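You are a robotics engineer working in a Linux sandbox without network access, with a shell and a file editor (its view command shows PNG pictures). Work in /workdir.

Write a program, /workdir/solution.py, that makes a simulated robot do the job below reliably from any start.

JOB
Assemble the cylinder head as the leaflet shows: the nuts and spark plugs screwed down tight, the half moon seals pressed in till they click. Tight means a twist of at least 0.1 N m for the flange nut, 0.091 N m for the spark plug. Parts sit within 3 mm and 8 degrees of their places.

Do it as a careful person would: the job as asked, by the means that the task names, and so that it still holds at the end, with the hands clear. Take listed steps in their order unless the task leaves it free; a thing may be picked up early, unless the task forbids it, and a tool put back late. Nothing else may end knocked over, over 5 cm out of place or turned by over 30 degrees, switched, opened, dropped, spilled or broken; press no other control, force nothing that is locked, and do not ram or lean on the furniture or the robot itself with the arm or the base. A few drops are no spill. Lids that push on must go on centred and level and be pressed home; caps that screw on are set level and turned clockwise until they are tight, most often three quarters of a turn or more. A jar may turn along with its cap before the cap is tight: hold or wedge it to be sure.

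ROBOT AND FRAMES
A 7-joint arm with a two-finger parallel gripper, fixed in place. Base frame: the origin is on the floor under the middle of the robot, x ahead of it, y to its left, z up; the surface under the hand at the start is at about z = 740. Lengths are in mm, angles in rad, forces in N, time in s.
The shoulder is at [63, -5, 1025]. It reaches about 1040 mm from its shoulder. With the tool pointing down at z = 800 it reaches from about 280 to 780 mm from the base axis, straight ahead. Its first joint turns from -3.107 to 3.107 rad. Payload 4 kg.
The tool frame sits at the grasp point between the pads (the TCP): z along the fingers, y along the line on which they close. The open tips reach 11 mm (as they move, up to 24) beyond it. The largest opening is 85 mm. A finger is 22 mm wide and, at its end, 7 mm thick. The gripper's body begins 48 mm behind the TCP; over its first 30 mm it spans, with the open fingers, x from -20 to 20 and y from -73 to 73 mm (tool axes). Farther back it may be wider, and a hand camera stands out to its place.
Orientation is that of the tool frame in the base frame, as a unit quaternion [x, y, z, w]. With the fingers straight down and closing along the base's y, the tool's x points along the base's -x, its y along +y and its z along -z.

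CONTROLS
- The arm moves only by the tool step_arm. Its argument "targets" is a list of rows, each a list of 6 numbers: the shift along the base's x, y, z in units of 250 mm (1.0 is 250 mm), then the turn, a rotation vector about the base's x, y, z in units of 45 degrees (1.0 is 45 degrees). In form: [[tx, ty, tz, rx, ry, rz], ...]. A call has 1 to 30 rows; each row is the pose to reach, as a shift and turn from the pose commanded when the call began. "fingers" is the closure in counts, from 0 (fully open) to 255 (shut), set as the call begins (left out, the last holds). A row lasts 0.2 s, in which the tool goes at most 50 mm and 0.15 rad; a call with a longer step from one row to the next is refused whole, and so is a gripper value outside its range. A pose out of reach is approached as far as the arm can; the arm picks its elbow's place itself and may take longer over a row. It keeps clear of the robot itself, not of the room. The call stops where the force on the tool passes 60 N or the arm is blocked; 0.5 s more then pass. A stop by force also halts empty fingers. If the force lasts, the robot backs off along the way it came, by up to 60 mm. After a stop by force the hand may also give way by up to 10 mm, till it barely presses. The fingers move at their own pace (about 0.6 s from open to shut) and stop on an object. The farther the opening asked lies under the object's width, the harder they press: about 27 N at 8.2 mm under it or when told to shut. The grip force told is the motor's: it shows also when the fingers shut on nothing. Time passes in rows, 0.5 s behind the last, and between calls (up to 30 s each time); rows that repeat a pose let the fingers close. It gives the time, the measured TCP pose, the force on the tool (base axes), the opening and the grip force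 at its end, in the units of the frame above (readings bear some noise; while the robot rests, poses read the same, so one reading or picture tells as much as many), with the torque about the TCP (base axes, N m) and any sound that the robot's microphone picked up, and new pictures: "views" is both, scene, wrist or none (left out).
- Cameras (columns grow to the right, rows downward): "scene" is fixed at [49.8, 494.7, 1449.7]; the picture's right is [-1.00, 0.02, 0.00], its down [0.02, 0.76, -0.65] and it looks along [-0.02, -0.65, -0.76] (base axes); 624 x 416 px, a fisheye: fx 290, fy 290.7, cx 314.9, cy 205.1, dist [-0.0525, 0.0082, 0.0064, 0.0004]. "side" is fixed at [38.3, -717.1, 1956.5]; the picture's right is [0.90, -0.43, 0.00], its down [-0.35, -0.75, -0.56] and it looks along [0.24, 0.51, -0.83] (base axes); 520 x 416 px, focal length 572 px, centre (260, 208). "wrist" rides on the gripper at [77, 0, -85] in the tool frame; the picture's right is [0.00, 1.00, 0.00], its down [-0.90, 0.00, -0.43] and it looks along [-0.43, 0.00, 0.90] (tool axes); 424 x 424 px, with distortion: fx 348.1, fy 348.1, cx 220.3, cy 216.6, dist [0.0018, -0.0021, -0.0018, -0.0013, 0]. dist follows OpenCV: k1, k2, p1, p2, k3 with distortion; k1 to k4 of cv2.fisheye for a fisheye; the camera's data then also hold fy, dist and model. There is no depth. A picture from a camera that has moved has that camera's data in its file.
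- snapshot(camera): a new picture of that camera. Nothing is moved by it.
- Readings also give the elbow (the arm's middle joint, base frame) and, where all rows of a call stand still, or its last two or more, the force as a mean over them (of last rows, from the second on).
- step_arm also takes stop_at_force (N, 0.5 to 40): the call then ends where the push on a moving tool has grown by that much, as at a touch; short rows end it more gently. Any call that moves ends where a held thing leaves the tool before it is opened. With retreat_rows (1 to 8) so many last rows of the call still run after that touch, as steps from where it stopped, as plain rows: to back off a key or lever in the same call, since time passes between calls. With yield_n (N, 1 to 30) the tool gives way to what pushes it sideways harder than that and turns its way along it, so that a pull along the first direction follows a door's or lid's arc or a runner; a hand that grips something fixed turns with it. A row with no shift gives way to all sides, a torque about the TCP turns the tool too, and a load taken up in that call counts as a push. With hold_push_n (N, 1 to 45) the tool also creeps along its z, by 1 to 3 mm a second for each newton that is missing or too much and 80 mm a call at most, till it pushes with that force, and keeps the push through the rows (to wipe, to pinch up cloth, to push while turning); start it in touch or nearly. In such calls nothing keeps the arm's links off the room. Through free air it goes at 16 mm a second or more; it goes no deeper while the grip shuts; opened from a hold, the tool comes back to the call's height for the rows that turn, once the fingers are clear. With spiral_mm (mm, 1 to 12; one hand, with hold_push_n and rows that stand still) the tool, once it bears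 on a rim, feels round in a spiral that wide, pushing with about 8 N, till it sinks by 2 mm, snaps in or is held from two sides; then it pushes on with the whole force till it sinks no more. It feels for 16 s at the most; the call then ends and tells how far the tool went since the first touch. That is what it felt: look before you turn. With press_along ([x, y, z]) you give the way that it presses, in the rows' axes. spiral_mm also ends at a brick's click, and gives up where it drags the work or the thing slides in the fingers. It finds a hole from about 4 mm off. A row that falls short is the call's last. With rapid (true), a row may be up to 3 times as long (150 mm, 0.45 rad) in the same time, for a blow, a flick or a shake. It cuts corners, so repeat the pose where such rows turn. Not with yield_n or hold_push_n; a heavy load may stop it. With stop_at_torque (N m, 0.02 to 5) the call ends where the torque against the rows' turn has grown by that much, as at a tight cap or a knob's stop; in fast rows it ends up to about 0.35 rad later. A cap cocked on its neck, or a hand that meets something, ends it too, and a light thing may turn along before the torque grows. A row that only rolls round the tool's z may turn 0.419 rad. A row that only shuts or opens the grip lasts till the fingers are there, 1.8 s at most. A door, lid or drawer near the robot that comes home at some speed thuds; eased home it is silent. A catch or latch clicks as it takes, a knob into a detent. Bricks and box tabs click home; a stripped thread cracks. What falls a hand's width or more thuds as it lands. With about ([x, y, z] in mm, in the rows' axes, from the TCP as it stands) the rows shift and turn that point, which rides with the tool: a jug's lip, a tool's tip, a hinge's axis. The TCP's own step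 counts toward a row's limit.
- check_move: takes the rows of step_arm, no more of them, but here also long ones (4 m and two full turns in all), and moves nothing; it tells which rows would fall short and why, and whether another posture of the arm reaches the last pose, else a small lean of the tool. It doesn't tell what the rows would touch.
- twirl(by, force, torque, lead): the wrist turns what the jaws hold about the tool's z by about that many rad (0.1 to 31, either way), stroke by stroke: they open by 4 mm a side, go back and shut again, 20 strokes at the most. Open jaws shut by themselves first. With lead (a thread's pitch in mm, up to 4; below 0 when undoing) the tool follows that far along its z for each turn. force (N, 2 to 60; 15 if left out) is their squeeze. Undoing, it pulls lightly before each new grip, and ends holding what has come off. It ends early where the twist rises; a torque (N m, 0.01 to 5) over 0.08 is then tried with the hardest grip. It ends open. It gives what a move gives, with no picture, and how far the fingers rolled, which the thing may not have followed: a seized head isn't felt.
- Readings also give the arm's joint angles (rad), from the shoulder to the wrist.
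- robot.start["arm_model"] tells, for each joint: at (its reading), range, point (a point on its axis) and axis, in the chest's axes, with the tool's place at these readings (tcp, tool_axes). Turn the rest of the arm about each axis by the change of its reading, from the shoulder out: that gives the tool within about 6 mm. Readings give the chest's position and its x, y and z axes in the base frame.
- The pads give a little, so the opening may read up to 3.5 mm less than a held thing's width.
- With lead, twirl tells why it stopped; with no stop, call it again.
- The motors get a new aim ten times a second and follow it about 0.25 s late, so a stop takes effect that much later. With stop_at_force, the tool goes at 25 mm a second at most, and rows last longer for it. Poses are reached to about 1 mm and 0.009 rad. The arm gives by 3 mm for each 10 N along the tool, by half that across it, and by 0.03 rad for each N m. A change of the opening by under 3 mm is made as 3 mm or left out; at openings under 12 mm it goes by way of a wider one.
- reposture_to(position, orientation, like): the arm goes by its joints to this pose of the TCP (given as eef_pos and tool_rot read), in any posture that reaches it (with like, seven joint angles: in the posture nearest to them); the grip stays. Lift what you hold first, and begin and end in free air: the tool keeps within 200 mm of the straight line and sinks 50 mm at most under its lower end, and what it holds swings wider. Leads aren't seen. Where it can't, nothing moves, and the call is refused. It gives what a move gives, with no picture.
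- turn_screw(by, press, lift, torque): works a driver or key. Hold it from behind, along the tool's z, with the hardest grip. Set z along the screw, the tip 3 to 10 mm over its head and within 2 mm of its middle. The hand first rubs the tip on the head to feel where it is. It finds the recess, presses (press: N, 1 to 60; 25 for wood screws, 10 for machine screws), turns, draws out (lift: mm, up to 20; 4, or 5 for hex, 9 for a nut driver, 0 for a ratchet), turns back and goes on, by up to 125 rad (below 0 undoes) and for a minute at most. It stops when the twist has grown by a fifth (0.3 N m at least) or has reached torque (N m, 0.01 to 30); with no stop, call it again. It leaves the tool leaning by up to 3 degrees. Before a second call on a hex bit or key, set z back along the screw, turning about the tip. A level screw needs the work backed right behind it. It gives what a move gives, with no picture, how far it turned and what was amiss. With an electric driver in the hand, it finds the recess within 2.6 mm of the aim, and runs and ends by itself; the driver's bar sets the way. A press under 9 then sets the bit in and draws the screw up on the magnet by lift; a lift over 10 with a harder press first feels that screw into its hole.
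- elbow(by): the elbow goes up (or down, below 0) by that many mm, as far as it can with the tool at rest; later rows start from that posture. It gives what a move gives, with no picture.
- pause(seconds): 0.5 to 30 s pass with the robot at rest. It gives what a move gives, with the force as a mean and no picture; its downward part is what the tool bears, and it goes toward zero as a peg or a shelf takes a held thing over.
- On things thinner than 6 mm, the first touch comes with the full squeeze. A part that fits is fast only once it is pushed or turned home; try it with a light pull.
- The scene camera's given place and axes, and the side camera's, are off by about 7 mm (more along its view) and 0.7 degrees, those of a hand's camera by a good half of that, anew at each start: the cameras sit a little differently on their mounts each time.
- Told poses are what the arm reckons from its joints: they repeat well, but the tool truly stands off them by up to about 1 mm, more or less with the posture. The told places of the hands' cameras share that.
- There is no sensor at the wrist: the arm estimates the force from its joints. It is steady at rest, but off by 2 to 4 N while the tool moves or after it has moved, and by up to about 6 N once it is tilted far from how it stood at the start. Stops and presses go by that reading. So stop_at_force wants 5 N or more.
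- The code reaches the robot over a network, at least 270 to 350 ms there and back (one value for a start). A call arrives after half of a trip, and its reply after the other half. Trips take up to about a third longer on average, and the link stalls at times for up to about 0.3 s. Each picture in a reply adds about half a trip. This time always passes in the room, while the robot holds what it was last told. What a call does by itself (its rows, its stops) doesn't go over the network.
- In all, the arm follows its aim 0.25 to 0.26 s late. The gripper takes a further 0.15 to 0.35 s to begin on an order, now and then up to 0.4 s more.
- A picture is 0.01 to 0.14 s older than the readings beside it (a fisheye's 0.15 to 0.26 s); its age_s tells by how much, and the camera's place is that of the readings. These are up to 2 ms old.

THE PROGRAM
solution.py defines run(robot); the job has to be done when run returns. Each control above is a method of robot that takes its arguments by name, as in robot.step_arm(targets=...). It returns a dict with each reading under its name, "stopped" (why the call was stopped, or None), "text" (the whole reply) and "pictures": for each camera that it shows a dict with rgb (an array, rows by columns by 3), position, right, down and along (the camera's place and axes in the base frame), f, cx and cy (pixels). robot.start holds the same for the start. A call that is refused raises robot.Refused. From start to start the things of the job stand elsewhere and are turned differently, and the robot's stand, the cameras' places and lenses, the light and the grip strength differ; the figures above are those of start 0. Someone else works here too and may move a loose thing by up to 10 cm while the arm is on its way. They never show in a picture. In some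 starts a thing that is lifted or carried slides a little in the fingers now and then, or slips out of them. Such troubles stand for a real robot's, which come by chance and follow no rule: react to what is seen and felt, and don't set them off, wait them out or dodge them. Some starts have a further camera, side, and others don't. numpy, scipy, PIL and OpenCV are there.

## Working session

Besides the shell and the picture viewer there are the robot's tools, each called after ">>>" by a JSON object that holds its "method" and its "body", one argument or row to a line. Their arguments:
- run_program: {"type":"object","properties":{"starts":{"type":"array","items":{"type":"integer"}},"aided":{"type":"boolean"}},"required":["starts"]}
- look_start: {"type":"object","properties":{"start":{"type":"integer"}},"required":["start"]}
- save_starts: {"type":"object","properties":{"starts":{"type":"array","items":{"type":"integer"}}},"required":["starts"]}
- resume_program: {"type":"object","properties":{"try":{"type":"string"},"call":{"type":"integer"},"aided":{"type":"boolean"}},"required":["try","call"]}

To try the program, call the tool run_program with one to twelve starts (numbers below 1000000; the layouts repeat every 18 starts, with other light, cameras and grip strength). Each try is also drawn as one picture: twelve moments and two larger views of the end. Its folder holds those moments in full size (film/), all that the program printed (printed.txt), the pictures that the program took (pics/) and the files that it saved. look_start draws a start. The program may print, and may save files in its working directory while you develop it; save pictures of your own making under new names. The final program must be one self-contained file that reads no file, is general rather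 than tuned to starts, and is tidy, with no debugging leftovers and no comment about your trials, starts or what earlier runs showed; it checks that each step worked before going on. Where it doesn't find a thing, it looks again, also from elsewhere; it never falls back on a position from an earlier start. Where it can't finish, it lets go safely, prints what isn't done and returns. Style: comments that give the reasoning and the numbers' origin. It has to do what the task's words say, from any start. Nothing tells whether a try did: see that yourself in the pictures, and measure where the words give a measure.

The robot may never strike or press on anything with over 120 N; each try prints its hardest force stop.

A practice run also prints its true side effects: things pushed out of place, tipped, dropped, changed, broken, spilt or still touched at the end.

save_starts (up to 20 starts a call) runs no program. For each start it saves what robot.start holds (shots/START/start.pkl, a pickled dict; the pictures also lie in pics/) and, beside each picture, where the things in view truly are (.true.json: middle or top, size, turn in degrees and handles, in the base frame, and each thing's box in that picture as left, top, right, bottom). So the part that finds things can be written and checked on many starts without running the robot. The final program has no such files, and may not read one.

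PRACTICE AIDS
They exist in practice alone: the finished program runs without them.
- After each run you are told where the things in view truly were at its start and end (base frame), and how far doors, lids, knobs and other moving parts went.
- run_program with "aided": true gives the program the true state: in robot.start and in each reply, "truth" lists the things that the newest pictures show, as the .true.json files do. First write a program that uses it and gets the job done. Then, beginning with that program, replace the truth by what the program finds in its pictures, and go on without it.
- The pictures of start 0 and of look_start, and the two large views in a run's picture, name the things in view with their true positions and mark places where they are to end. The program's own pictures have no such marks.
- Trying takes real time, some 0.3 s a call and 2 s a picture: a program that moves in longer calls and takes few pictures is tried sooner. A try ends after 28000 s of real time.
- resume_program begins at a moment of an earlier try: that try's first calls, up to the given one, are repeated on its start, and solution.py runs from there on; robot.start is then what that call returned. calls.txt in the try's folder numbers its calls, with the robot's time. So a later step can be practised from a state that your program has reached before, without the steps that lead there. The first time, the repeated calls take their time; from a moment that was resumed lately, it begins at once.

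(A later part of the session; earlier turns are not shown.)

```bash
cd /workdir && cat src/e_scene.py
```

```text
# ---------------------------------------------------------------- the bench

class Thing:
    """A shape at a pose; merit (0 to 1) tells how well the pictures bore it out."""

    def __init__(self, shape, T, merit=1.0):
        self.shape, self.T, self.merit = shape, T, merit
        self.checked = False        # whether it has been looked at from close by

    @property
    def at(self):
        return self.T[:3, 3]

    @property
    def solid(self):
        return self.shape.body, self.T


def solids(things):
    return [thing.solid for thing in things]


def overlap(thing, others):
    """How deep a thing reaches into any of the others."""
    depth = 0
    for other in others:
        if norm(other.at - thing.at) < other.shape.body.radius + thing.shape.body.radius:
            for a, b in ((thing, other), (other, thing)):
                inner = np.vstack([b.shape.body.points, b.shape.body.points / 2])
                depth = max(depth, -a.shape.body.gap(apply(inv(a.T) @ b.T, inner if b.shape in FILL else b.shape.body.points)).min())
    return depth


def grid(centre, radius, step, heights):
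    """Spots within a radius round the centre, at each height."""
    t = np.arange(-(radius // step), radius // step + 1) * step
    return np.array([(centre[0] + x, centre[1] + y, z) for x in t for y in t for z in heights
                     if np.hypot(x, y) <= radius])


def best_views(views, p, count, blockers=()):
    """The nearest views that show the point."""
    seeing = [view for view in views if view.shows(np.array([p]), blockers, 8)[0]]
    return sorted(seeing, key=lambda view: norm(view.T[:3, 3] - p))[:count]


class Plan:
    """The survey's pictures as one map of the bench from above, in cells of 4 mm."""

    CELL, CORNER, SIZE = 4.0, np.array([-500.0, -1100.0]), (400, 550)

    def __init__(self, views):
        self.views = views
        self.cells = np.moveaxis(np.indices(self.SIZE), 0, -1) * self.CELL + self.CORNER
        wood = cv2.morphologyEx((self.layer("wood", TABLE) > 0.7).astype(np.uint8), cv2.MORPH_OPEN, np.ones((3, 3)))
        _, labels, stats, _ = cv2.connectedComponentsWithStats(wood)
        big = 1 + np.flatnonzero(stats[1:, cv2.CC_STAT_AREA] >= 0.2 * stats[1:, cv2.CC_STAT_AREA].max(initial=0))
        if not len(big):
            raise Trouble("the bench is not in sight")
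        self.edges = ConvexHull(self.cells[np.isin(labels, big)]).equations      # a bench top is convex

    def bare(self):
        """The share of bare wood in the 100 mm round each cell."""
        return cv2.blur(np.nan_to_num(self.layer("wood", TABLE)), (25, 25))

    def layer(self, colour, z, views=None):
        """The share of the views in which each cell, taken at height z, has the colour (nan where none shows it)."""
        total, count = np.zeros(self.SIZE), np.zeros(self.SIZE)
        for view in views or self.views:
            uv = view.project(np.dstack([self.cells, np.full(self.SIZE, z)])).astype(np.float32)
            free = cv2.remap(1 - grow(view.silhouette([(view.fingers, view.tool)]), 8), uv, None, cv2.INTER_NEAREST)
            total += free * cv2.remap(view.colours[colour], uv, None, cv2.INTER_LINEAR)
            count += free
        return total / np.where(count, count, np.nan)

    def inside(self, P):
        """How far each point lies within the bench's edge."""
        return -(P[..., :2] @ self.edges[:, :2].T + self.edges[:, 2]).max(-1)

    @functools.lru_cache(maxsize=32)
    def inside_picture(self, view):
        """The same for the ground at each pixel of a picture."""
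        pixels = np.moveaxis(np.indices(view.rgb.shape[:2])[::-1, ::4, ::4], 0, -1) + 1.5
        return cv2.resize(self.inside(view.ground(pixels, TABLE)).astype(np.float32), tuple(view.size))

    def rectangles(self, length, width, z, count, taken=(), views=None):
        """The poses of the grey patches on the bench, taken at height z, that are most like such a rectangle."""
        grey = np.nan_to_num(self.layer("grey", z, views) - 0.5) * (self.inside(self.cells) > 0)
        for body, T in taken:
            spots = apply(inv(T), np.dstack([self.cells, np.full(self.SIZE, TABLE + 10)]).reshape(-1, 3))
            grey[body.gap(spots).reshape(self.SIZE) < 10] = -0.5
        yaws = np.arange(36) * np.pi / 36
        n = int((np.hypot(length, width) / 2 + 30) / self.CELL)
        x, y = (np.indices((2 * n + 1,) * 2) - n) * self.CELL
        scores = []
        for yaw in yaws:
            out = np.maximum(abs(x * np.cos(yaw) + y * np.sin(yaw)) - length / 2,
                             abs(y * np.cos(yaw) - x * np.sin(yaw)) - width / 2)
            core, halo = out < 0, (out > 5) & (out < 30)
            scores.append(cv2.filter2D(grey, -1, core / core.sum() - 0.5 * halo / halo.sum(),
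                                       borderType=cv2.BORDER_CONSTANT))
        best, turn_of = np.max(scores, 0), np.argmax(scores, 0)
        for _ in range(count):
            cell = np.unravel_index(best.argmax(), self.SIZE)
            yield pose((*self.cells[cell], TABLE), rot(Z * yaws[turn_of[cell]]))
            best[norm(self.cells - self.cells[cell], axis=2) < 70] = -1


def locate(shape, views, guesses, radius, swing, slack, spread=STANDING, blockers=()):
    """The best fit of a big thing near any of the guessed poses, within a radius and a swing either way."""
    fits = []
    for T in guesses:
        near = [view for view in views if view.shows(apply(T, shape.sharp[::5, :3]), blockers).mean() > 0.15]
        if near:
            step = 2 * slack / shape.body.radius
            turns = [rot(Z * yaw) @ T[:3, :3] for yaw in np.arange(-(swing // step), swing // step + 1) * step]
            spots = grid(T[:3, 3], radius, 1.5 * slack, [apply(T, shape.body.points)[:, 2].min()])
            _, T = max(search(shape, near, turns, spots, slack, blockers), key=lambda found: found[0])
            fits.append(Fit(shape, T, near, spread, (8, 6, 4, 3, 2, 2), blockers))
    return max(fits, key=lambda fit: fit.match * min(fit.seen, 100), default=None)


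HALF_TURN = turn(Z * np.pi)


def find_head(plan):
    """The head's pose, or None. From above it is a grey patch whose middle lies 23.5 mm off the camshaft."""
    guesses = [T @ side @ pose(Y * 23.5) for T in plan.rectangles(316, 150, TABLE + 70, 3)
               for side in (np.eye(4), HALF_TURN)]
    fit = locate(HEAD, plan.views, guesses, 30, 0.15, 4)
    return fit.T if fit and fit.match > 0.45 else None


def calibrate(head, views):
    """Solves for the head's pose and the camera's mount together, and returns the fit. The head has parallel
    edges 6 to 8 mm apart, to which a fit can lock on wrongly, so it is begun from nine different mounts."""
    mount, tries = views[0].mount, []
    for offset in grid((0, 0), 6, 4, [0]):
        mount.T, T = mount.told @ pose(offset), head
        for reach in [(10, 6, 4, 2)] * 3 + [(3, 2, 2)]:
            fit = Fit(HEAD, levelled(T, TABLE), views, STANDING, reach, calibrate=True)
            T = fit.T
        tries.append((fit, mount.T))
    fit, mount.T = max(tries, key=lambda found: found[0].match)
    return fit


SMALL = {"grey": (TAPPET, CAP, PLUG, SEAL), "brass": (NUT,)}    # the parts that a blob of each colour may be
FILL = {TAPPET: 0.5, CAP: 0.5, PLUG: 0.3, SEAL: 0.8, NUT: 0.6}  # metal mirrors the wood, except where it faces up
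BOARDS = (PLUG_BOARD, CAM_BOARD)
# A part's merit is the share of its edges that were found, times how well its colour matched.
CLEAR = 0.45                    # a part in plain view reaches this
SURE = 0.28                     # the least at which a part counts as seen
CREDIBLE = 0.2                  # the least that is worth a close look before the whole bench is searched


def in_the_way(blockers, views, centre, radius):
    """Those blockers that hide anything near the centre in one of the views."""
    P = centre + box(*[(-radius, 0, radius)] * 2, (0, radius))
    return [(body, T) for body, T in blockers
            if any(body.hides(apply(inv(T), P), apply(inv(T), view.T[:3, 3])).any() for view in views)]


class Scene:
    """What is known to be on the bench."""

    def __init__(self, plan, head):
        self.plan, self.head = plan, head
        self.furniture, self.loose = [], []
        self.fitted = []            # (shape, pose in the head's frame)
        self.losses = []            # places where parts have gone astray
        self.refuted = []           # places where a close look found nothing to take

    def assembly(self):
        return [self.head] + [Thing(shape, self.head.T @ T) for shape, T in self.fitted]

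    def things(self, but=()):
        return [thing for thing in self.assembly() + self.furniture + self.loose if thing not in but]

    def take_stock(self, views):
        """Finds the leaflet, which faces the head, and the parts with their boards."""
        guesses = [T if (T[:3, 3] - self.head.at) @ T[:3, 1] > 0 else T @ HALF_TURN
                   for T in self.plan.rectangles(420, 190, TABLE + 3, 2, solids(self.things()))]
        leaflet = locate(LEAFLET, self.plan.views, [T @ pose(Y * -95) for T in guesses], 70, 0.2, 4,
                         blockers=solids(self.things()))
        if leaflet and leaflet.match > 0.4:
            self.furniture.append(Thing(LEAFLET, leaflet.T, leaflet.match))
        self.find_camshaft(self.plan.views)
        self.scan(views)
        self.find_boards(views)

    def find_camshaft(self, views):
        """Adds the camshaft, a long grey patch. It is sought level at the height of its saddles, then at any slant."""
        taken = solids(thing for thing in self.things() if thing.shape not in BOARDS)
        guesses = [shifted(T, Z * 41) for T in self.plan.rectangles(240, 22, TABLE + 43, 3, taken, views)]
        fit = locate(CAMSHAFT, views, guesses, 20, 0.1, 2, LEVEL, solids(self.things()))
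        found = [Thing(CAMSHAFT, fit.T, fit.match)] if fit else []
        if not fit or fit.match < CLEAR:
            found += [self.puzzle_out(CAMSHAFT, best_views(views, T[:3, 3], 3), T[:3, 3]) for T in guesses
                      if best_views(views, T[:3, 3], 1)]
        best = max(found, key=lambda thing: thing.merit, default=None)
        if best and best.merit > SURE + 0.05 and self.enter(best):
            self.find_boards(views)
            return best
        return None

    def find_boards(self, views):
        """Adds the boards that are not known yet, by the parts in their holders, which lie along a board's x.
        The camshaft is at its board's origin, 41 mm up; the plugs stand 70 mm apart, 110 mm from theirs."""
        shafts = [thing for thing in self.loose if thing.shape is CAMSHAFT and abs(thing.at[2] - TABLE - 41) < 6]
        plugs = [thing for thing in self.loose if thing.shape is PLUG and thing.T[2, 2] > 0.9]
        clues = [(CAM_BOARD, shaft.at, shaft.T[:3, 0], 0) for shaft in shafts]
        clues += [(PLUG_BOARD, (a.at + b.at) / 2, a.at - b.at, 110) for a, b in itertools.combinations(plugs, 2)
                  if abs(norm(a.at - b.at) - 70) < 10]
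        for shape, at, along, offset in clues:
            if all(thing.shape is not shape for thing in self.furniture):
                T = pose((*at[:2], TABLE), rot(Z * np.arctan2(along[1], along[0])))
                fit = locate(shape, views, [T @ side @ pose(Y * offset) for side in (np.eye(4), HALF_TURN)], 6, 0.04, 1.5,
                             blockers=solids(self.things()))
                if fit and fit.seen > 40:
                    self.furniture.append(Thing(shape, fit.T, fit.match))

    def supports(self, at, radius):
        """The heights on which a part within a radius of this point may lie: the bench, or a board (9 mm)."""
        depths = []
        for board in self.furniture:
            if board.shape in BOARDS:
                slab, p = board.shape.body.pieces[0][:, :2], apply(inv(board.T), at)[:2]
                depths.append(min(*(p - slab.min(0)), *(slab.max(0) - p)))
        depth = max(depths, default=-np.inf)
        return [TABLE] * int(depth < radius) + [TABLE + 9] * int(depth > -radius or len(depths) < 2)

    def open_ground(self, view, but=()):
        """The pixels that neither the fingers nor a known thing cover."""
        known = [thing for thing in self.things(but) if thing.shape not in BOARDS]
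        return (grow(view.silhouette(solids(known)), 4) | grow(view.silhouette([(view.fingers, view.tool)]), 6)) == 0

    def blobs(self, view):
        """The patches in a picture that could be a part and that no known thing explains: (size, colour, pixel)."""
        free, inside = self.open_ground(view), self.plan.inside_picture(view)
        square = np.ones((3, 3), np.uint8)
        # The floor is grey too, so grey only counts well within the bench's edge.
        masks = {colour: cv2.morphologyEx(cv2.morphologyEx(
            ((view.colours[colour] > 0.5) & free & (inside > margin)).astype(np.uint8),
            cv2.MORPH_CLOSE, square), cv2.MORPH_OPEN, square) for colour, margin in (("grey", 9), ("brass", -15))}
        # What joins on to something long or red, or runs out of the picture, is not one of the parts.
        red = view.colours["red"] & free
        _, groups, spans, _ = cv2.connectedComponentsWithStats(grow(masks["grey"] | masks["brass"] | red, 2))
        for colour, mask in masks.items():
            _, labels, stats, centres = cv2.connectedComponentsWithStats(mask)
            for i in range(1, len(stats)):
                at = view.ground(centres[i], TABLE + 15)
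                scale, area, group = view.scale(at), stats[i, cv2.CC_STAT_AREA], groups[labels == i][0]
                corner, span = spans[group, :2], spans[group, 2:4]
                if (area > 30 * scale ** 2 and span.max() < 170 * scale and red[groups == group].sum() < 25 * scale ** 2
                        and corner.min() > 0 and (corner + span < view.size).all() and norm(at - self.head.at) < 750):
                    yield area, colour, centres[i]

    def judge(self, shape, T, views, spread, blockers, ground, reach=(4, 3, 2, 2)):
        """A part fitted from the pose T. Its merit is the share of its edges that were found, cut down where its
        silhouette lacks its colour, where that colour goes on beyond it (over each view's open ground), and where
        it would reach into the assembly."""
        fit = Fit(shape, T, views, spread, reach, blockers)
        area, inside, around = 1e-6, 1e-6, 0
        for view, free in zip(views, ground):
            mask = view.silhouette([(shape.body, fit.T)])
            halo = (grow(mask, 5 * view.scale(fit.T[:3, 3])) > grow(mask, 1)) & (self.plan.inside_picture(view) > 5)
            if shape.colour == "grey":      # grey in front of grey tells nothing
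                mask = mask * free
            colour = view.colours[shape.colour]
            area, inside, around = area + mask.sum(), inside + (colour * mask).sum(), around + colour[halo & free].sum()
        thing = Thing(shape, fit.T)
        thing.merit = (fit.match * min(1, fit.seen / 30) * min(1, inside / area / FILL.get(shape, 0.5))
                       * inside / (inside + around) * np.clip(1.75 - overlap(thing, self.assembly()) / 4, 0, 1))
        return thing

    def identify(self, shape, views, source, uv):
        """The best fit of a part of that shape to the blob at uv in the source view."""
        at = source.ground(uv, TABLE + 15)
        everything = solids(self.things())
        views = [source] + best_views([view for view in views if view is not source], at, 2, everything[:1])
        blockers = in_the_way(everything, views, at, shape.body.radius)
        slack = 0.3 + shape.body.radius / 20
        found = []
        for tilt, period in shape.rests:
            heights = shape.body.points @ tilt[2]
            # The blob is mostly the part's top. It lies on the bench or on a board.
            spots = np.vstack([grid(source.ground(uv, z + 0.75 * np.ptp(heights)), 0.5 * shape.body.radius,
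                                    1.5 * slack, [z]) for z in self.supports(at, shape.body.radius)])
            turns = [rot(Z * yaw) @ tilt for yaw in np.arange(0, period - 0.01, 2.4 * slack / shape.body.radius)]
            found += sorted(search(shape, views, turns, spots, slack, blockers), key=lambda f: -f[0])[:2]
        found = sorted(found, key=lambda f: -f[0])[:6]
        ground = [self.open_ground(view) for view in views]
        return max((self.judge(shape, T, views, LYING, blockers, ground) for _, T in found),
                   key=lambda thing: thing.merit)

    def scan(self, views):
        """Adds the parts that these pictures show and that are not known yet."""
        new, tried = [], []
        for _, colour, uv, view in sorted(((*blob, view) for view in views for blob in self.blobs(view)),
                                          key=lambda blob: -blob[0]):
            at = view.ground(uv, TABLE + 15)
            if grow(view.silhouette(solids(new)), 3)[int(uv[1]), int(uv[0])] or sum(norm(at - p) < 12 for p in tried) > 1:
                continue
            tried.append(at)
            best = max((self.identify(shape, views, view, uv) for shape in SMALL[colour]), key=lambda t: t.merit)
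            if best.merit > SURE and self.enter(best):
                new.append(best)
        return new

    def enter(self, part):
        """Puts a part on the map, unless a better one takes up its room. True if it did."""
        rivals = [thing for thing in self.loose if overlap(part, [thing]) > 3]
        if any(thing.checked or thing.merit > part.merit for thing in rivals):
            return False
        self.loose = [thing for thing in self.loose if thing not in rivals] + [part]
        return True

    def puzzle_out(self, shape, views, at):
        """The best fit of a part that lies any way up near a point: on the head, or leaning on something."""
        r = shape.body.radius
        blockers = in_the_way(solids(self.things()), views, at, r)
        slack = 1 + r / 30
        axis, spins = shape.spindle
        count = int(4 * np.pi * (r / (2.4 * slack)) ** 2)
        heights = (2 * np.arange(count) + 1) / count - 1
        directions = [rot(Z * 2.4 * k) @ (np.sqrt(1 - h * h), 0, h) for k, h in enumerate(heights)]     # the golden angle
        # Where the spindle lies across the part, its two ends look alike.
        turns = [align(axis, d) @ rot(axis * 2 * np.pi * k / spins) for d in directions if axis is Z or 0 <= d[2] < 0.8
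                 for k in range(spins)]
        spots = grid(at, 8 + min(r / 2, 30), 1.5 * slack, at[2] + np.arange(-3, 4) * max(1.5 * slack, 3))
        found = sorted(search(shape, views, turns, spots, slack, blockers, False), key=lambda f: -f[0])[:25]
        ground = [self.open_ground(view) for view in views]
        return max((self.judge(shape, T, views, TUMBLED, blockers, ground, (8, 5, 3, 2, 2)) for _, T in found),
                   key=lambda thing: thing.merit)

    def review(self, views, part):
        """Brings the bench up to date from close pictures of a part. Returns what lies in its place, if anything.
        The neighbours in full view are taken off the map meanwhile, so that a false one can't mask a true one."""
        def blockers(thing):
            return in_the_way(solids(self.things([thing])), views, thing.at, thing.shape.body.radius)

        for board in self.furniture:
            if board.shape in BOARDS:
                board.T = Fit(board.shape, board.T, views, [1.5, 1.5, 0.1, 1e-4, 1e-4, 0.01], blockers=blockers(board)).T
        near = [thing for thing in self.loose if thing.shape in FILL and thing is not part and all(
            view.shows(apply(thing.T, thing.shape.body.points), blockers(thing)).mean() > 0.7 for view in views)]
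        self.loose = [thing for thing in self.loose if thing not in near + [part]]
        found = self.recognise_camshaft(views, part) if part.shape is CAMSHAFT else self.recognise(views, part)
        if found:
            found.checked = True
            self.loose = [thing for thing in self.loose if overlap(found, [thing]) < 3] + [found]
        else:
            self.refuted.append(part.at)
        for thing in sorted(near, key=lambda thing: -thing.merit):
            seen = self.refit(views, thing)
            if 0.08 < seen.merit < CLEAR:
                seen = self.recognise(views, thing, False) or thing
            if seen.merit > SURE:
                self.enter(seen)
        self.scan(views)
        return found

    def refit(self, views, part):
        """A part, fitted anew from where it was thought to be."""
        blockers = in_the_way(solids(self.things()), views, part.at, part.shape.body.radius)
        return self.judge(part.shape, part.T, views, LYING, blockers, [self.open_ground(view) for view in views], (8, 5, 3, 2, 2))

    def recognise_camshaft(self, views, part):
        """The camshaft where it was thought to be, or None. Its lobes tell how far it has rolled."""
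        blockers = in_the_way(solids(self.things()), views, part.at, CAMSHAFT.body.radius)
        fit = locate(CAMSHAFT, views, [part.T], 10, 0.1, 2, [30, 30, 30, 0.05, 0.05, 0.5], blockers)
        T = fit.T if fit and fit.match > 0.45 else self.puzzle_out(CAMSHAFT, views, part.at).T
        fit = max((Fit(CAMSHAFT, T @ turn(X * roll), views, TUMBLED, (6, 4, 2, 2), blockers) for roll in rad(range(0, 360, 30))),
                  key=lambda fit: fit.match)
        return Thing(CAMSHAFT, fit.T, fit.match) if fit.match > 0.4 else None

    def recognise(self, views, part, thorough=True):
        """The small part that close pictures show where this one was thought to be, or None. Far from where the
        parts belong, and against the head's many edges, only a clear one counts."""
        blockers = in_the_way(solids(self.things()), views, part.at, part.shape.body.radius)
        ground = [self.open_ground(view) for view in views]
        options = [self.refit(views, part)]
        if not self.on_head(part):
            top = views[0].project(part.at + Z * (part.at[2] - part.shape.body.lowest(part.T)) / 2)
            options += [self.identify(shape, views, views[0], top) for shape in SMALL.get(part.shape.colour, SMALL["grey"])]
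        if thorough and (self.on_head(part) or 0.08 < max(thing.merit for thing in options) < CLEAR and not self.stray(part)):
            options.append(self.puzzle_out(part.shape, views, part.at))
        best = max(options, key=lambda thing: thing.merit)
        # Within the fit's own doubt about its tilt, a part that is nearly upright stands level. A seal may rock.
        if angle(best.T[:3, 2], Z) < rad(3 if best.shape is SEAL else 7):
            level = self.judge(best.shape, levelled(best.T, best.at[2]), views, LEVEL, blockers, ground)
            best = level if level.merit > 0.87 * best.merit else best
        # The pictures tell a height to about 2 mm only; the top that the part lies on tells it better.
        gap = min((z - best.shape.body.lowest(best.T) for z in self.supports(best.at, 5)), key=abs)
        if abs(gap) < 3:
            best.T = shifted(best.T, Z * gap)
        return best if best.merit > (CLEAR if self.stray(best) or self.on_head(best) else SURE) else None

    def examine(self, views, shape, seat):
        """The pose (in the head's frame) of the part that is on or over a seat, or None if there is none. An empty
        seat has much the same outline as its part, so the edges that the part should hide count against it."""
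        assembly, screwed = self.assembly(), shape in (NUT, PLUG)
        spread = [1, 1, 4, 0.03, 0.03, 0.2 if screwed else 0.02]
        fits = [Fit(shape, self.head.T @ shifted(seat, Z * rise) @ turn(Z * yaw), views, spread, (4, 3, 2, 2), solids(assembly))
                for rise in (0, 3, 6, 9) for yaw in (rad([0, 15, 30, 45]) if screwed else [0])]
        fit = max(fits, key=lambda fit: fit.match - 0.01 * abs(fit.T[2, 3] - TABLE - seat[2, 3]))
        T, showing = inv(self.head.T) @ fit.T, [0]
        for view, thing in itertools.product(views, assembly):
            p, uv, normals = view.outline(thing.shape, thing.T, solids(other for other in assembly if other is not thing))
            eye = inv(self.head.T @ seat) @ view.T
            covered = shape.body.hides(apply(eye, p), eye[:3, 3], 1.0)
            if covered.any():
                offsets, contrast = view.edge_near(uv[covered], normals[covered], 2)
                showing += list(contrast * np.exp(-(offsets / 1.2) ** 2))
        in_line = norm(T[:2, 3] - seat[:2, 3]) < 3 and angle(T[:3, 2], Z) < rad(8)      # the task's limits
        if in_line and fit.match - 0.5 * np.mean(showing) > SURE and T[2, 3] > seat[2, 3] - 4:
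            return shifted(T, Z * max(0, seat[2, 3] - T[2, 3]))
        return None

    def on_head(self, thing):
        return HEAD.body.gap(apply(inv(self.head.T), [(*thing.at[:2], TABLE + 10)]))[0] < 0

    def stray(self, thing):
        """By how much a thing is more than 150 mm from the head, the boards and where parts were lost."""
        homes = [self.head] + [thing for thing in self.furniture if thing.shape in BOARDS]
        gaps = [home.shape.body.gap(apply(inv(home.T), [thing.at]))[0] for home in homes]
        return max(0, min(gaps + [norm((thing.at - p)[:2]) - 50 for p in self.losses]) - 150)

    def credit(self, thing, shape):
        """How credible it is that a thing is a part of this shape. A stray thing is more likely a bit of something
        else, and from afar the grey parts can be taken for each other. What lies on the head is in the way, so it
        goes first."""
        doubt = self.stray(thing) / 200 + 0.25 * sum(norm(thing.at - p) < 15 for p in self.refuted)
        if norm((thing.at - SHOULDER)[:2]) > 950:       # out of any reach
            return -np.inf
        if thing.shape is shape:
            return thing.merit - doubt + 0.5 * self.on_head(thing)
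        alike = shape in SMALL["grey"] and thing.shape in SMALL["grey"] and not thing.checked and not doubt
        return CREDIBLE + 0.01 / (1 + thing.merit) if alike else -np.inf

    def likeliest(self, shape):
        best = max(self.loose, key=lambda thing: self.credit(thing, shape), default=None)
        return best if best and self.credit(best, shape) > -np.inf else None

    def seek(self, shape, views):
        """Adds all that is new in these pictures; True if there is a credible new part of that shape."""
        new = [self.find_camshaft(views)] if shape is CAMSHAFT else []
        new += self.scan(views)
        return any(thing and thing.shape is shape and self.credit(thing, shape) > CREDIBLE for thing in new)

    def mark_change(self, shape, head_then, then, now):
        """Compares two like sets of pictures of the head. Where they agree that there are new edges which no known
        thing explains, a part is put on the map, to be looked at more closely."""
        layers = []
        for z in np.arange(8, 140, 6):      # the places where a part's middle could be: 4 to 16 mm over something
            P = np.array(list(itertools.product(range(-210, 211, 5), range(-155, 111, 5), [z])), float)
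            height = np.minimum(HEAD.body.gap(P), z)
            layers.append(apply(self.head.T, P[(height > 4) & (height < 16)]))
        P = np.vstack(layers)
        P = P[self.plan.inside(P) > 0]
        total, count = np.zeros(len(P)), np.zeros(len(P))
        known = solids(self.assembly()[1:] + self.loose)
        for old, new in zip(then, now):
            pixels = np.moveaxis(np.indices(new.rgb.shape[:2])[::-1], 0, -1)
            uv = old.project(apply(head_then @ inv(self.head.T), new.ground(pixels, TABLE + 60))).astype(np.float32)
            before = np.dstack([cv2.remap(grow(edges, 2), uv, None, cv2.INTER_NEAREST, borderValue=255)
                                for edges in np.moveaxis(old.edge_maps, 2, 0).copy()])
            fresh = (new.edge_maps.astype(np.float32) - before).max(2).clip(0) / 255
            fresh *= grow(new.silhouette(known + [(new.fingers, new.tool)]), 4) == 0
            fresh = cv2.GaussianBlur(fresh, (0, 0), min(shape.body.radius / 2, 10) * new.scale(self.head.at + Z * 60))
            seen = np.concatenate([new.shows(part, solids(self.assembly())) for part in np.array_split(P, 10)])
            u, v = new.project(P[seen]).round().astype(int).T
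            total[seen] += np.sqrt(fresh[v, u])
            count += seen
        score = total / (count + 0.7)
        mark = Thing(shape, pose(P[score.argmax()]), score.max())
        if mark.merit > SURE:
            self.loose.append(mark)
        return mark
```

```bash
cd /workdir && cat src/f_plan.py src/z_run.py; cat exp/trace.py exp/drop.py
```

```text
# ---------------------------------------------------------------- planning

FAR = 40.0                      # gaps wider than this don't matter
HOVER = 45.0                    # the hand comes in along its fingers from this far back
SNUG = 1.2                      # the least room for a finger: the arm is true to about 1 mm

# jaws: the ways to pinch the part, each an axis, the width along it and a point between the pads; the first is
#       the one for fitting, with the finger tips at the height tips
# turns: how many turns about its z leave the part the same
# entry: how far above its seat the part first meets the head
Handling = collections.namedtuple("Handling", "jaws tips turns entry")
HANDLING = {
    TAPPET: Handling([(Y, 28, Z * 0)], 3, 24, 12),
    CAMSHAFT: Handling([(X, 6, Z * 20)], 12, 2, 28),
    CAP: Handling([(Y, 68, Z * 0), (X, 18, Z * 2), (Z, 18, Y * 21)], -6, 2, STUD_TOP - RIM),
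    NUT: Handling([(Y, 13, Z * 1)], -2, 6, 8.5),
    SEAL: Handling([(X, 15, Z * 1), (Y, 34.8, Z * 8.2), (Z, 17.4, Z * 0)], -2, 2, 18),
    PLUG: Handling([(Y, 10.6, Z * 10), (Z, 69, Z * 0)], -2, 12, 12.8),
}
HOLDERS = {board: Body(board.body.pieces[1:]) for board in BOARDS}

# T is the tool's pose for the grip, g the part's pose in the tool frame once it is held; the jaws stand at
# opening before and after; cost ranks the grips.
Grip = collections.namedtuple("Grip", "T g width opening cost")


def variants(shape):
    n = HANDLING[shape].turns
    return [turn(Z * 2 * np.pi * k / n) for k in range(n)]


def tool_at(tips, y, z, width):
    return pose(tips - z * tip_reach(width), np.column_stack([np.cross(y, z), y, z]))


def grips_at(part, T, width, cost, wider=0):
    """The grip with 5 mm of play on each side, and with 3 for tight places; none if the arm can't get there."""
    cost += strain(T)
    wider = 3 if part.shape is NUT else wider        # for its flange
    return [Grip(T, inv(T) @ part.T, width, width + wider + play, cost + extra)
            for play, extra in ((10, 0), (6, 0.8)) if cost < np.inf]


def fitting_grips(part):
    """The grips along the part's own axis. The camshaft's gear can be taken anywhere round its rim."""
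    handling = HANDLING[part.shape]
    axis, width, _ = handling.jaws[0]
    upright = tool_at(Z * handling.tips, axis, -Z, width)
    leans = rad(range(-180, 180, 15)) if part.shape is CAMSHAFT else [0]
    poses = [(part.T @ S @ turn(axis * lean) @ upright, lean) for S in variants(part.shape) for lean in leans]
    return [grip for T, lean in poses if T[2, 2] < -0.6 for grip in grips_at(part, T, width, 3 * abs(lean))]


def leaning_grips(part, askew=np.zeros(3)):
    """Grips on a part as it lies, with the hand leaning about the jaws' axis. A leaning pad reaches down only
    with one corner, so the part is also tried off the pad's middle. With askew (a rotation vector) the hand is
    turned by that much, and the jaws turn the part after it as they shut."""
    shape, grips = part.shape, []
    floor = shape.body.lowest(part.T) + 2.7         # over a nut's flange
    for (axis, width, point), S in itertools.product(HANDLING[shape].jaws, variants(shape)[::1 + (shape is TAPPET)]):
        p = apply(part.T @ S, point)
        turned = Thing(shape, pose(p) @ turn(askew) @ pose(-p) @ part.T)
        y = (turned.T @ S)[:3, :3] @ axis
        if abs(y[2]) > (0.55 if HANDLING[shape].turns < 12 else 0.27):
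            continue
        sides = SIDES if axis is Z else [1]         # the variants reverse the other axes
        if axis is Z and S[0, 0] < 1:
            continue
        for side, lean, shift in itertools.product(sides, rad(range(-56, 57, 8)), (-7, -4, 0, 4, 7)):
            z = rot(y * lean) @ unit(y * y[2] - Z)
            x = np.cross(y, z)
            corner = p[2] + shift * x[2] - 11 * abs(x[2]) - (width / 2 + 10) * abs(y[2])
            deepest = min(7, (corner - floor) / -z[2])
            for depth in np.arange(deepest, 0.5, -3.5):
                cost = 4 / (min(depth, 11 - abs(shift)) + 1) + lean ** 2 + 2 * abs(y[2]) + (axis is Z)
                grips += grips_at(turned, tool_at(p + shift * x + depth * z, side * y, z, width), width, cost,
                                  min(22, 2 * shape.body.radius - width) * norm(askew))
    return grips


def clearance(things, T, width, held=None):
    """The least gap between the hand at T and the bench or the things. held is a Thing in the tool frame."""
    riders = [(fingers(min(85, round(width))), T, 0), (PALM, T, 2)]      # the palm's model is coarse
    if held:
        riders.append((held.shape.body, T @ held.T, 0))
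    centres = np.array([thing.at for thing in things]).reshape(-1, 3)
    radii = np.array([thing.shape.body.radius for thing in things])
    least = FAR
    for body, A, spare in riders:
        least, back = min(least, body.lowest(A) - TABLE - spare), inv(A)
        for i in np.flatnonzero(body.gap(apply(back, centres)) - radii - spare < least):
            other, B = things[i].shape.body, back @ things[i].T
            gap = other.gap(apply(inv(B), body.points)).min()
            if gap < FAR + 20:
                least = min(least, gap - spare, body.gap(apply(B, other.points)).min() - spare)
    return least


def cheapest(options, surcharge):
    """The (cost, option) that is cheapest with its surcharge, which is slow to work out and never below 0."""
    best = np.inf, None
    for cost, option in sorted(options, key=lambda o: o[0]):
        if cost >= best[0]:
            break
        best = min(best, (cost + surcharge(option), option), key=lambda o: o[0])
    return best


def looking(mount, target, distance, yaw, pitch):
    """The tool pose that has the target in the middle of the hand camera's picture."""
    R = heading(yaw, pitch)
    return pose(target - R @ (mount.T[:3, 3] + distance * mount.T[:3, 2]), R)


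def azimuth(p):
    return np.arctan2(p[1] - SHOULDER[1], p[0] - SHOULDER[0])


class Planner:
    """Chooses views, grips and ways that the arm can reach and that touch nothing known."""

    def __init__(self, scene, mount):
        self.scene, self.mount = scene, mount
        self.taken = []             # places that turned out not to be free

    def route(self, arm, T, width, held):
        """Up, across and down, as low as is clear. Nothing overhangs, so only the way across is checked. Longer
        ways pass over the head's height wherever it is, since someone may have moved it."""
        things = self.scene.things()
        hanging = max(25, apply(held.T, held.shape.body.points)[:, 2].max()) if held else 25
        heights = [TABLE + STUD_TOP + hanging + extra for extra in (25, 60, 110, 170, 240)]
        if norm(T[:3, 3] - arm.T[:3, 3]) < 120:
            heights[:0] = [0, max(T[2, 3], arm.T[2, 3]) + 20]
        for over in heights:
            legs = arm.legs(T, over, 30 if held else 44)
            margin = min(18, clearance(things, T, width, held) - 1) if over == 0 else 18
            if all(clearance(things, P, width, held) > margin for P in legs[1]):
                # The arm cuts a corner unless the pose there is repeated.
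                return [P for leg in legs for P in leg + leg[-1:]]
        raise Trouble("there is no free way")

    def vantages(self, target, distance, width, held=None, but=(), turn_by=0.0):
        """Two tool poses from which the camera sees the target, with 40 degrees between the lines of sight if it can."""
        things = self.scene.things()
        blockers = solids(self.scene.things(but))
        P = target + box(*[(-8, 8)] * 2, [6])
        options = []
        for more, yaw, pitch in itertools.product((0, 50, 110), turn_by + rad(range(0, 360, 30)),
                                                  rad([12, 0, -15, -35, -50])):
            T = looking(self.mount, target, distance + more, yaw, pitch)
            if strain(T) < np.inf:
                options.append((strain(T) + more / 60 + 0.5 * abs(pitch), T))

        def hindrance(T):
            eye = (T @ self.mount.T)[:3, 3]
            if clearance(things, T, width, held) < 20:
                return np.inf
            return 5 * np.any([body.hides(apply(inv(B), P), apply(inv(B), eye), 1) for body, B in blockers], 0).mean()

        _, first = cheapest(options, hindrance)
        if first is None:
            raise Trouble("there is nowhere to look from")
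        sight = first[:3, :3] @ self.mount.T[:3, 2]
        _, second = cheapest([(cost + 6 * max(0, 0.7 - angle(T[:3, :3] @ self.mount.T[:3, 2], sight)), T)
                              for cost, T in options], hindrance)
        return [first, second]

    def effort(self, T, grip, but=()):
        """The cost of working the jaws at T and of the way there along the fingers; inf if that won't go."""
        things = self.scene.things(but)
        cost = max(strain(T), strain(backed(T, HOVER)), strain(shifted(T, Z * 25)))
        if cost == np.inf or any(clearance(things, T, width) < SNUG for width in (grip.opening, grip.width)):
            return np.inf
        room = min(clearance(things, backed(T, d), grip.opening) for d in (3.5, 15, 30, HOVER))
        return cost + 0.4 * max(0, 6 - room) if room > SNUG else np.inf

    def placing(self, shape, seat, grip):
        """The cost of the best way to set a part on its seat with this grip, and the seat turned that way."""
        def tool(turned):
            return self.scene.head.T @ turned @ inv(grip.g)

        return cheapest([(0, seat @ S) for S in variants(shape)], lambda turned: self.effort(tool(turned), grip))

    def direct(self, part, seat, usable):
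        """The grip with which a part can go straight to its seat, or None. A nut has to be truly in line with the
        hand, which is sure only if it stood level. A plug stands in its hole, so it can be gripped anew there."""
        tilt = angle(part.T[:3, 2], Z)
        if part.shape is NUT and tilt > 0.05:
            return None
        grips = leaning_grips(part) if part.shape is PLUG and tilt > 0.6 else fitting_grips(part)

        def surcharge(grip):
            cost = self.effort(grip.T, grip, [part])
            # Grips along the part's axis are all alike at the seat.
            return cost + self.placing(part.shape, seat, grip)[0] if cost < np.inf and grip.g[2, 2] > -0.99 else cost

        return cheapest([(grip.cost, grip) for grip in grips if usable(grip)], surcharge)[1]

    def restaging(self, part, usable):
        """The grip for bringing a part to a better place, and more upright if it isn't; None if there is none.
        Square grips are tried first, then ever more askew ones. A nut can be taken at any turn about its axis."""
        if part.shape is CAMSHAFT:
            rounds = [fitting_grips(part)]
        else:
            spin = part.T[:3, 2] if part.shape is NUT else Z
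            twists = [spin * a for a in rad([-20, -10, 10, 20] + [-30, 30] * (part.shape is NUT))]
            tilts = [rad(12) * side + twist for side in ring(Z * 0, 1, 6) for twist in (Z * rad(-15), Z * 0, Z * rad(15))]
            rounds = ([grip for askew in turns for grip in leaning_grips(part, askew)] for turns in ([Z * 0], twists, tilts))
        for grips in rounds:
            _, grip = cheapest([(grip.cost + self.laying(part.shape, grip)[0], grip) for grip in grips if usable(grip)],
                               lambda grip: self.effort(grip.T, grip, [part]))
            if grip:
                return grip
        return None

    @staticmethod
    def laying(shape, grip):
        """The best lean for letting go of a part over a flat top: its cost, the lean and the TCP's height over the top."""
        leans = rad(np.arange(-60.0, 41, 2))
        ups = -np.column_stack([np.sin(leans), 0 * leans, np.cos(leans)])       # the vertical, in tool axes
        height = np.max([spare - (points @ ups.T).min(0) for points, spare in (
            (apply(grip.g, shape.body.points), 0), (fingers(round(grip.width)).points, 2.5), (PALM.points, 8))], 0)
        tilt = np.arccos(np.clip(ups @ grip.g[:3, 2], -1, 1))
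        costs = 5 * tilt + 0.15 * (height + ups @ grip.g[:3, 3]) + leans ** 2
        i = costs.argmin()
        return costs[i], leans[i], height[i]

    def free_spots(self):
        """Flat, bare places in easy reach, well away from the bench's edge and from all things: (cost, point)."""
        scene, plan = self.scene, self.scene.plan
        cells, bare = plan.cells[::6, ::6].reshape(-1, 2), plan.bare[::6, ::6].ravel()
        P = np.c_[cells, np.full(len(cells), TABLE + 12)]
        room = np.min([HOLDERS.get(thing.shape, thing.shape.body).gap(apply(inv(thing.T), P))
                       for thing in scene.things()], 0)
        r, inside, away = norm(cells - SHOULDER[:2], axis=1), plan.inside(cells), norm(P - scene.head.at, axis=1)
        costs = (np.maximum(0, abs(r - 470) - 70) / 60 + np.maximum(0, 110 - inside) / 40
                 + np.maximum(0, 70 - room) / 15 + 2 * (1 - bare) + (away / 300) ** 2)
        spots = []
        for i in np.flatnonzero((room > 35) & (inside > 50) & (bare > 0.55) & (r > 300) & (r < 640) & (away < 520)):
            heights = scene.supports(P[i], 38)
            if len(heights) == 1 and all(norm(cells[i] - p[:2]) > 60 for p in self.taken):
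                spots.append((costs[i], np.array([*cells[i], heights[0]])))
        return sorted(spots, key=lambda spot: spot[0])[:25]

    def putting_down(self, shape, grip):
        """The tool pose in which to let go of a held part. If it won't come to stand upright, it is turned so that
        the hand can right it next by leaning sideways, where the arm has most play."""
        _, lean, height = self.laying(shape, grip)
        options = []
        for (cost, spot), yaw in itertools.product(self.free_spots(), rad(range(0, 360, 30))):
            R = heading(yaw + azimuth(spot), lean)
            T = pose(spot + Z * height - (R @ grip.g[:3, 3]) * [1, 1, 0], R)
            askew = abs(R @ grip.g[:3, 2] @ rot(Z * azimuth(spot))[:, 0])
            options.append((cost + strain(T) + 3 * askew * (R[2] @ grip.g[:3, 2] < 0.8), T))
        things, held = self.scene.things(), Thing(shape, grip.g)
        return cheapest(options, lambda T: self.effort(T, grip) if clearance(things, shifted(T, Z * 6), grip.width, held) > 4
                        else np.inf)[1]


def run(robot):
    job = Job(robot)
    try:
        job.assemble()
        print("The cylinder head is assembled.")
    except (Trouble, Stuck, robot.Refused) as trouble:
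        print(f"Not finished: {trouble}. Still to fit: {job.left_to_do()}.")
    finally:
        job.withdraw()

# ---- development tracing
import pickle as _pk, builtins as _b, traceback as _tb, time as _time, sys as _sys
np.set_printoptions(precision=2,suppress=True,linewidth=220)
_S=dict(n=0,job=None,clock=0,truth={})
_STD=('clock','eef_pos','tool_rot','ft_force','ft_torque','grip_width','gripper_force','joint angles','elbow',"joints allow a turn about the tool's z of",'chest position','chest axes')
_NAMES={'bucket tappet':TAPPET,'cam bearing cap':CAP,'camshaft':CAMSHAFT,'flange nut':NUT,'half moon seal':SEAL,'spark plug':PLUG,'cylinder head':HEAD}
def _log(*a):
    with open('log.txt','a') as f: _b.print(*a,file=f)
def print(*a):
    _log('!!',*a); _b.print(f"{_S['clock']:.0f}s #{_S['n']}",*a)
def _show(T): return np.r_[T[:3,3],np.degrees(Rotation.from_matrix(T[:3,:3]).as_euler('xyz'))].round(1)
def _true(shape,p):
    L=[t for t in _S.get('last',[]) if _NAMES.get(t['name']) is shape]
    if not L: return ''
    t=min(L,key=lambda t:norm(t['centre']-p)); return f"TRUE d={(np.array(t['centre'])-p).round(1)} yaw {t['yaw']} tilt {t['tilt']}"
class _Proxy:
    def __init__(s,r): s.r=r; s.start=r.start; s.Refused=r.Refused
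    def __getattr__(s,name):
        def call(**k):
            if _S['clock']>_S.get('budget',3000): raise SystemError('dev budget')
            rep=getattr(s.r,name)(**k); _S['n']+=1; _S['clock']=rep['clock']; j=_S['job']
            f=_sys._getframe(1); who=[]
            while f:
                if f.f_code.co_name not in('follow','drive','feel','slide','call','wrapped','run','assemble','install','<listcomp>','_run','<module>') and 'self' in f.f_locals and isinstance(f.f_locals['self'],Job): who.append(f.f_code.co_name)
                f=f.f_back
            extra=[l.split('; the commanded')[0] for l in rep['text'].split('\n') if l.split(':')[0] not in _STD and 'picture' not in l]
            T=pose(rep['eef_pos'],Rotation.from_quat(rep['tool_rot']).as_matrix()); tip=T[:3,3]+tip_reach(rep['grip_width'])*T[:3,2]
            H=j.scene.head.T if j and j.scene else np.eye(4)
            _log(f"#{_S['n']} {rep['clock']:.0f}s {'<'.join(who[:3])} {name if name!='step_arm' else len(k['targets'])}",{a:b for a,b in k.items() if a not in('targets','views')} or '',apply(inv(H),tip).round(1),'F',(rep['ft_force']@H[:3,:3]).round(1),'w',rep['grip_width'],'PIC' if rep.get('pictures') else '',*[e[:230] for e in extra])
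            if rep.get('pictures'):
                _S['last']=rep.get('truth',[])
                _pk.dump(dict(rep,tag='<'.join(who[:3]),n=_S['n'],mount=j.mount.T,wood=j.mount.wood,fitted=[(s.name,T) for s,T in j.scene.fitted] if j.scene else [],losses=j.scene.losses if j.scene else [],held=j.held and (j.held.shape.name,j.held.T),things=[(t.shape.name,t.T,t.merit) for t in j.scene.things()] if j.scene else []),open(f"v{_S['n']:04d}.pkl",'wb'))
            return rep
        return call
def _wrap(cls,name,after):
    f=getattr(cls,name)
    def wrapped(self,*a,**k):
        t=_time.process_time(); r=f(self,*a,**k); _log(f'   {name} ({_time.process_time()-t:.1f}s cpu):',*after(self,a,r)); return r
    setattr(cls,name,wrapped)
def _thing(t): return f'{t.shape.name} {_show(t.T)} m{t.merit:.2f} {_true(t.shape,t.at)}' if t else 'None'
_wrap(Job,'survey',lambda s,a,r:[_show(inv(s.mount.told)@s.mount.T)]+['\n      '+_thing(t) for t in s.scene.things()]+[_pk.dump((s.scene.plan.edges,s.scene.plan.bare),open('plan.pkl','wb')) or ''])
_wrap(Scene,'review',lambda s,a,r:['was',_thing(a[1]),'\n       now',_thing(r)])
_wrap(Scene,'scan',lambda s,a,r:[_thing(t) for t in r])
_wrap(Planner,'direct',lambda s,a,r:[r and (_show(r.g),r.opening)])
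_wrap(Planner,'restaging',lambda s,a,r:[r and (_show(r.g),r.opening,r.cost,np.array(s.laying(a[0].shape,r)))])
_wrap(Planner,'putting_down',lambda s,a,r:[r is not None and _show(r)])
_wrap(Job,'in_hand',lambda s,a,r:[_show(pose(r.at-s.held.at,r.T[:3,:3]@s.held.T[:3,:3].T)),f'm{r.merit:.2f}',_true(r.shape,apply(s.arm.T,s.held.at))])
_wrap(Job,'measure_head',lambda s,a,r:[_show(s.scene.head.T),_true(HEAD,apply(s.scene.head.T,[0,-23.5,62.5]))])
_wrap(Scene,'seek',lambda s,a,r:[r])
_wrap(Scene,'mark_change',lambda s,a,r:[_thing(r)])
_wrap(Scene,'examine',lambda s,a,r:[a[1].name,r is not None and _show(inv(a[2])@r),np.round(getattr(s,'evidence',0),2),_true(a[1],apply(s.head.T,a[2][:3,3]))])
_Fit=Fit.__init__
def _fit(self,shape,T,views,*a,**k):
    _Fit(self,shape,T,views,*a,**k); who=_sys._getframe(1).f_code.co_name
    if who in _LOUD: _log(f'      fit {who} {shape.name} n{len(views)} d={_show(inv(T)@self.T)} m{self.match:.2f} seen{self.seen}')
_wrap(Scene,'puzzle_out',lambda s,a,r:[a[2],_thing(r)])
_LOUD=('reach_for','fit_head')
Fit.__init__=_fit
_init=Job.__init__
def _jinit(self,robot): _S['job']=self; _init(self,robot)
Job.__init__=_jinit
_run=run
def run(robot):
    try: _run(_Proxy(robot))
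    except Exception: print(_tb.format_exc()[-900:])
    print('end')
# ---- development: let go of parts on purpose, to practise the recovery
import random as _r
DROP=dict(p=0.5,head=0.25,kinds=None,most=1)
_carry=Job.carry_to; _D={}
def _carry_drop(self,seat):
    sh=self.held.shape; key=(sh.name,tuple(seat[:3,3].round()))
    if 'seed' not in _D: _D['seed']=1; _r.seed(int(self.scene.head.at[0]*1000))
    if _D.get(key,0)<DROP['most'] and (DROP['kinds'] is None or sh.name in DROP['kinds']):
        _D[key]=_D.get(key,0)+1
        if _r.random()<(1 if sh is CAMSHAFT else DROP['p']):
            _,turned=self.planner.placing(sh,seat,self.grip)
            T=shifted(self.scene.head.T@turned@inv(self.held.T),Z*(STUD_TOP+20-sh.body.lowest(seat)))
            path=self.planner.route(self.arm,T,self.arm.width,self.held)
            on=[HEAD.body.gap(apply(inv(self.scene.head.T),[[*(P@self.held.T)[:2,3],TABLE+20]]))[0]<0 for P in path]
            want=_r.random()<DROP['head']
            ks=[k for k in range(1,len(path)-3) if on[k]==want and (want or k<16)] or [1]
            k=_r.choice(ks)
            self.drive(path[:k]); held=self.held; self.held=None
            self.arm.follow(path[k:k+3],fingers=counts(self.grip.opening+10))
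            self.lost=Thing(sh,self.arm.T@held.T)
            raise Trouble(f"DROPPED {sh.name} {'over head' if want else ''} from {self.lost.at.round()}")
    return _carry(self,seat)
Job.carry_to=_carry_drop

_S['budget']=9000
_install=Job.install
def _install_on(self,shape,seat):
    try: _install(self,shape,seat)
    except Stuck as e:
        print('STUCK',e)
        if self.held: self.withdraw(); self.held=None
Job.install=_install_on
```

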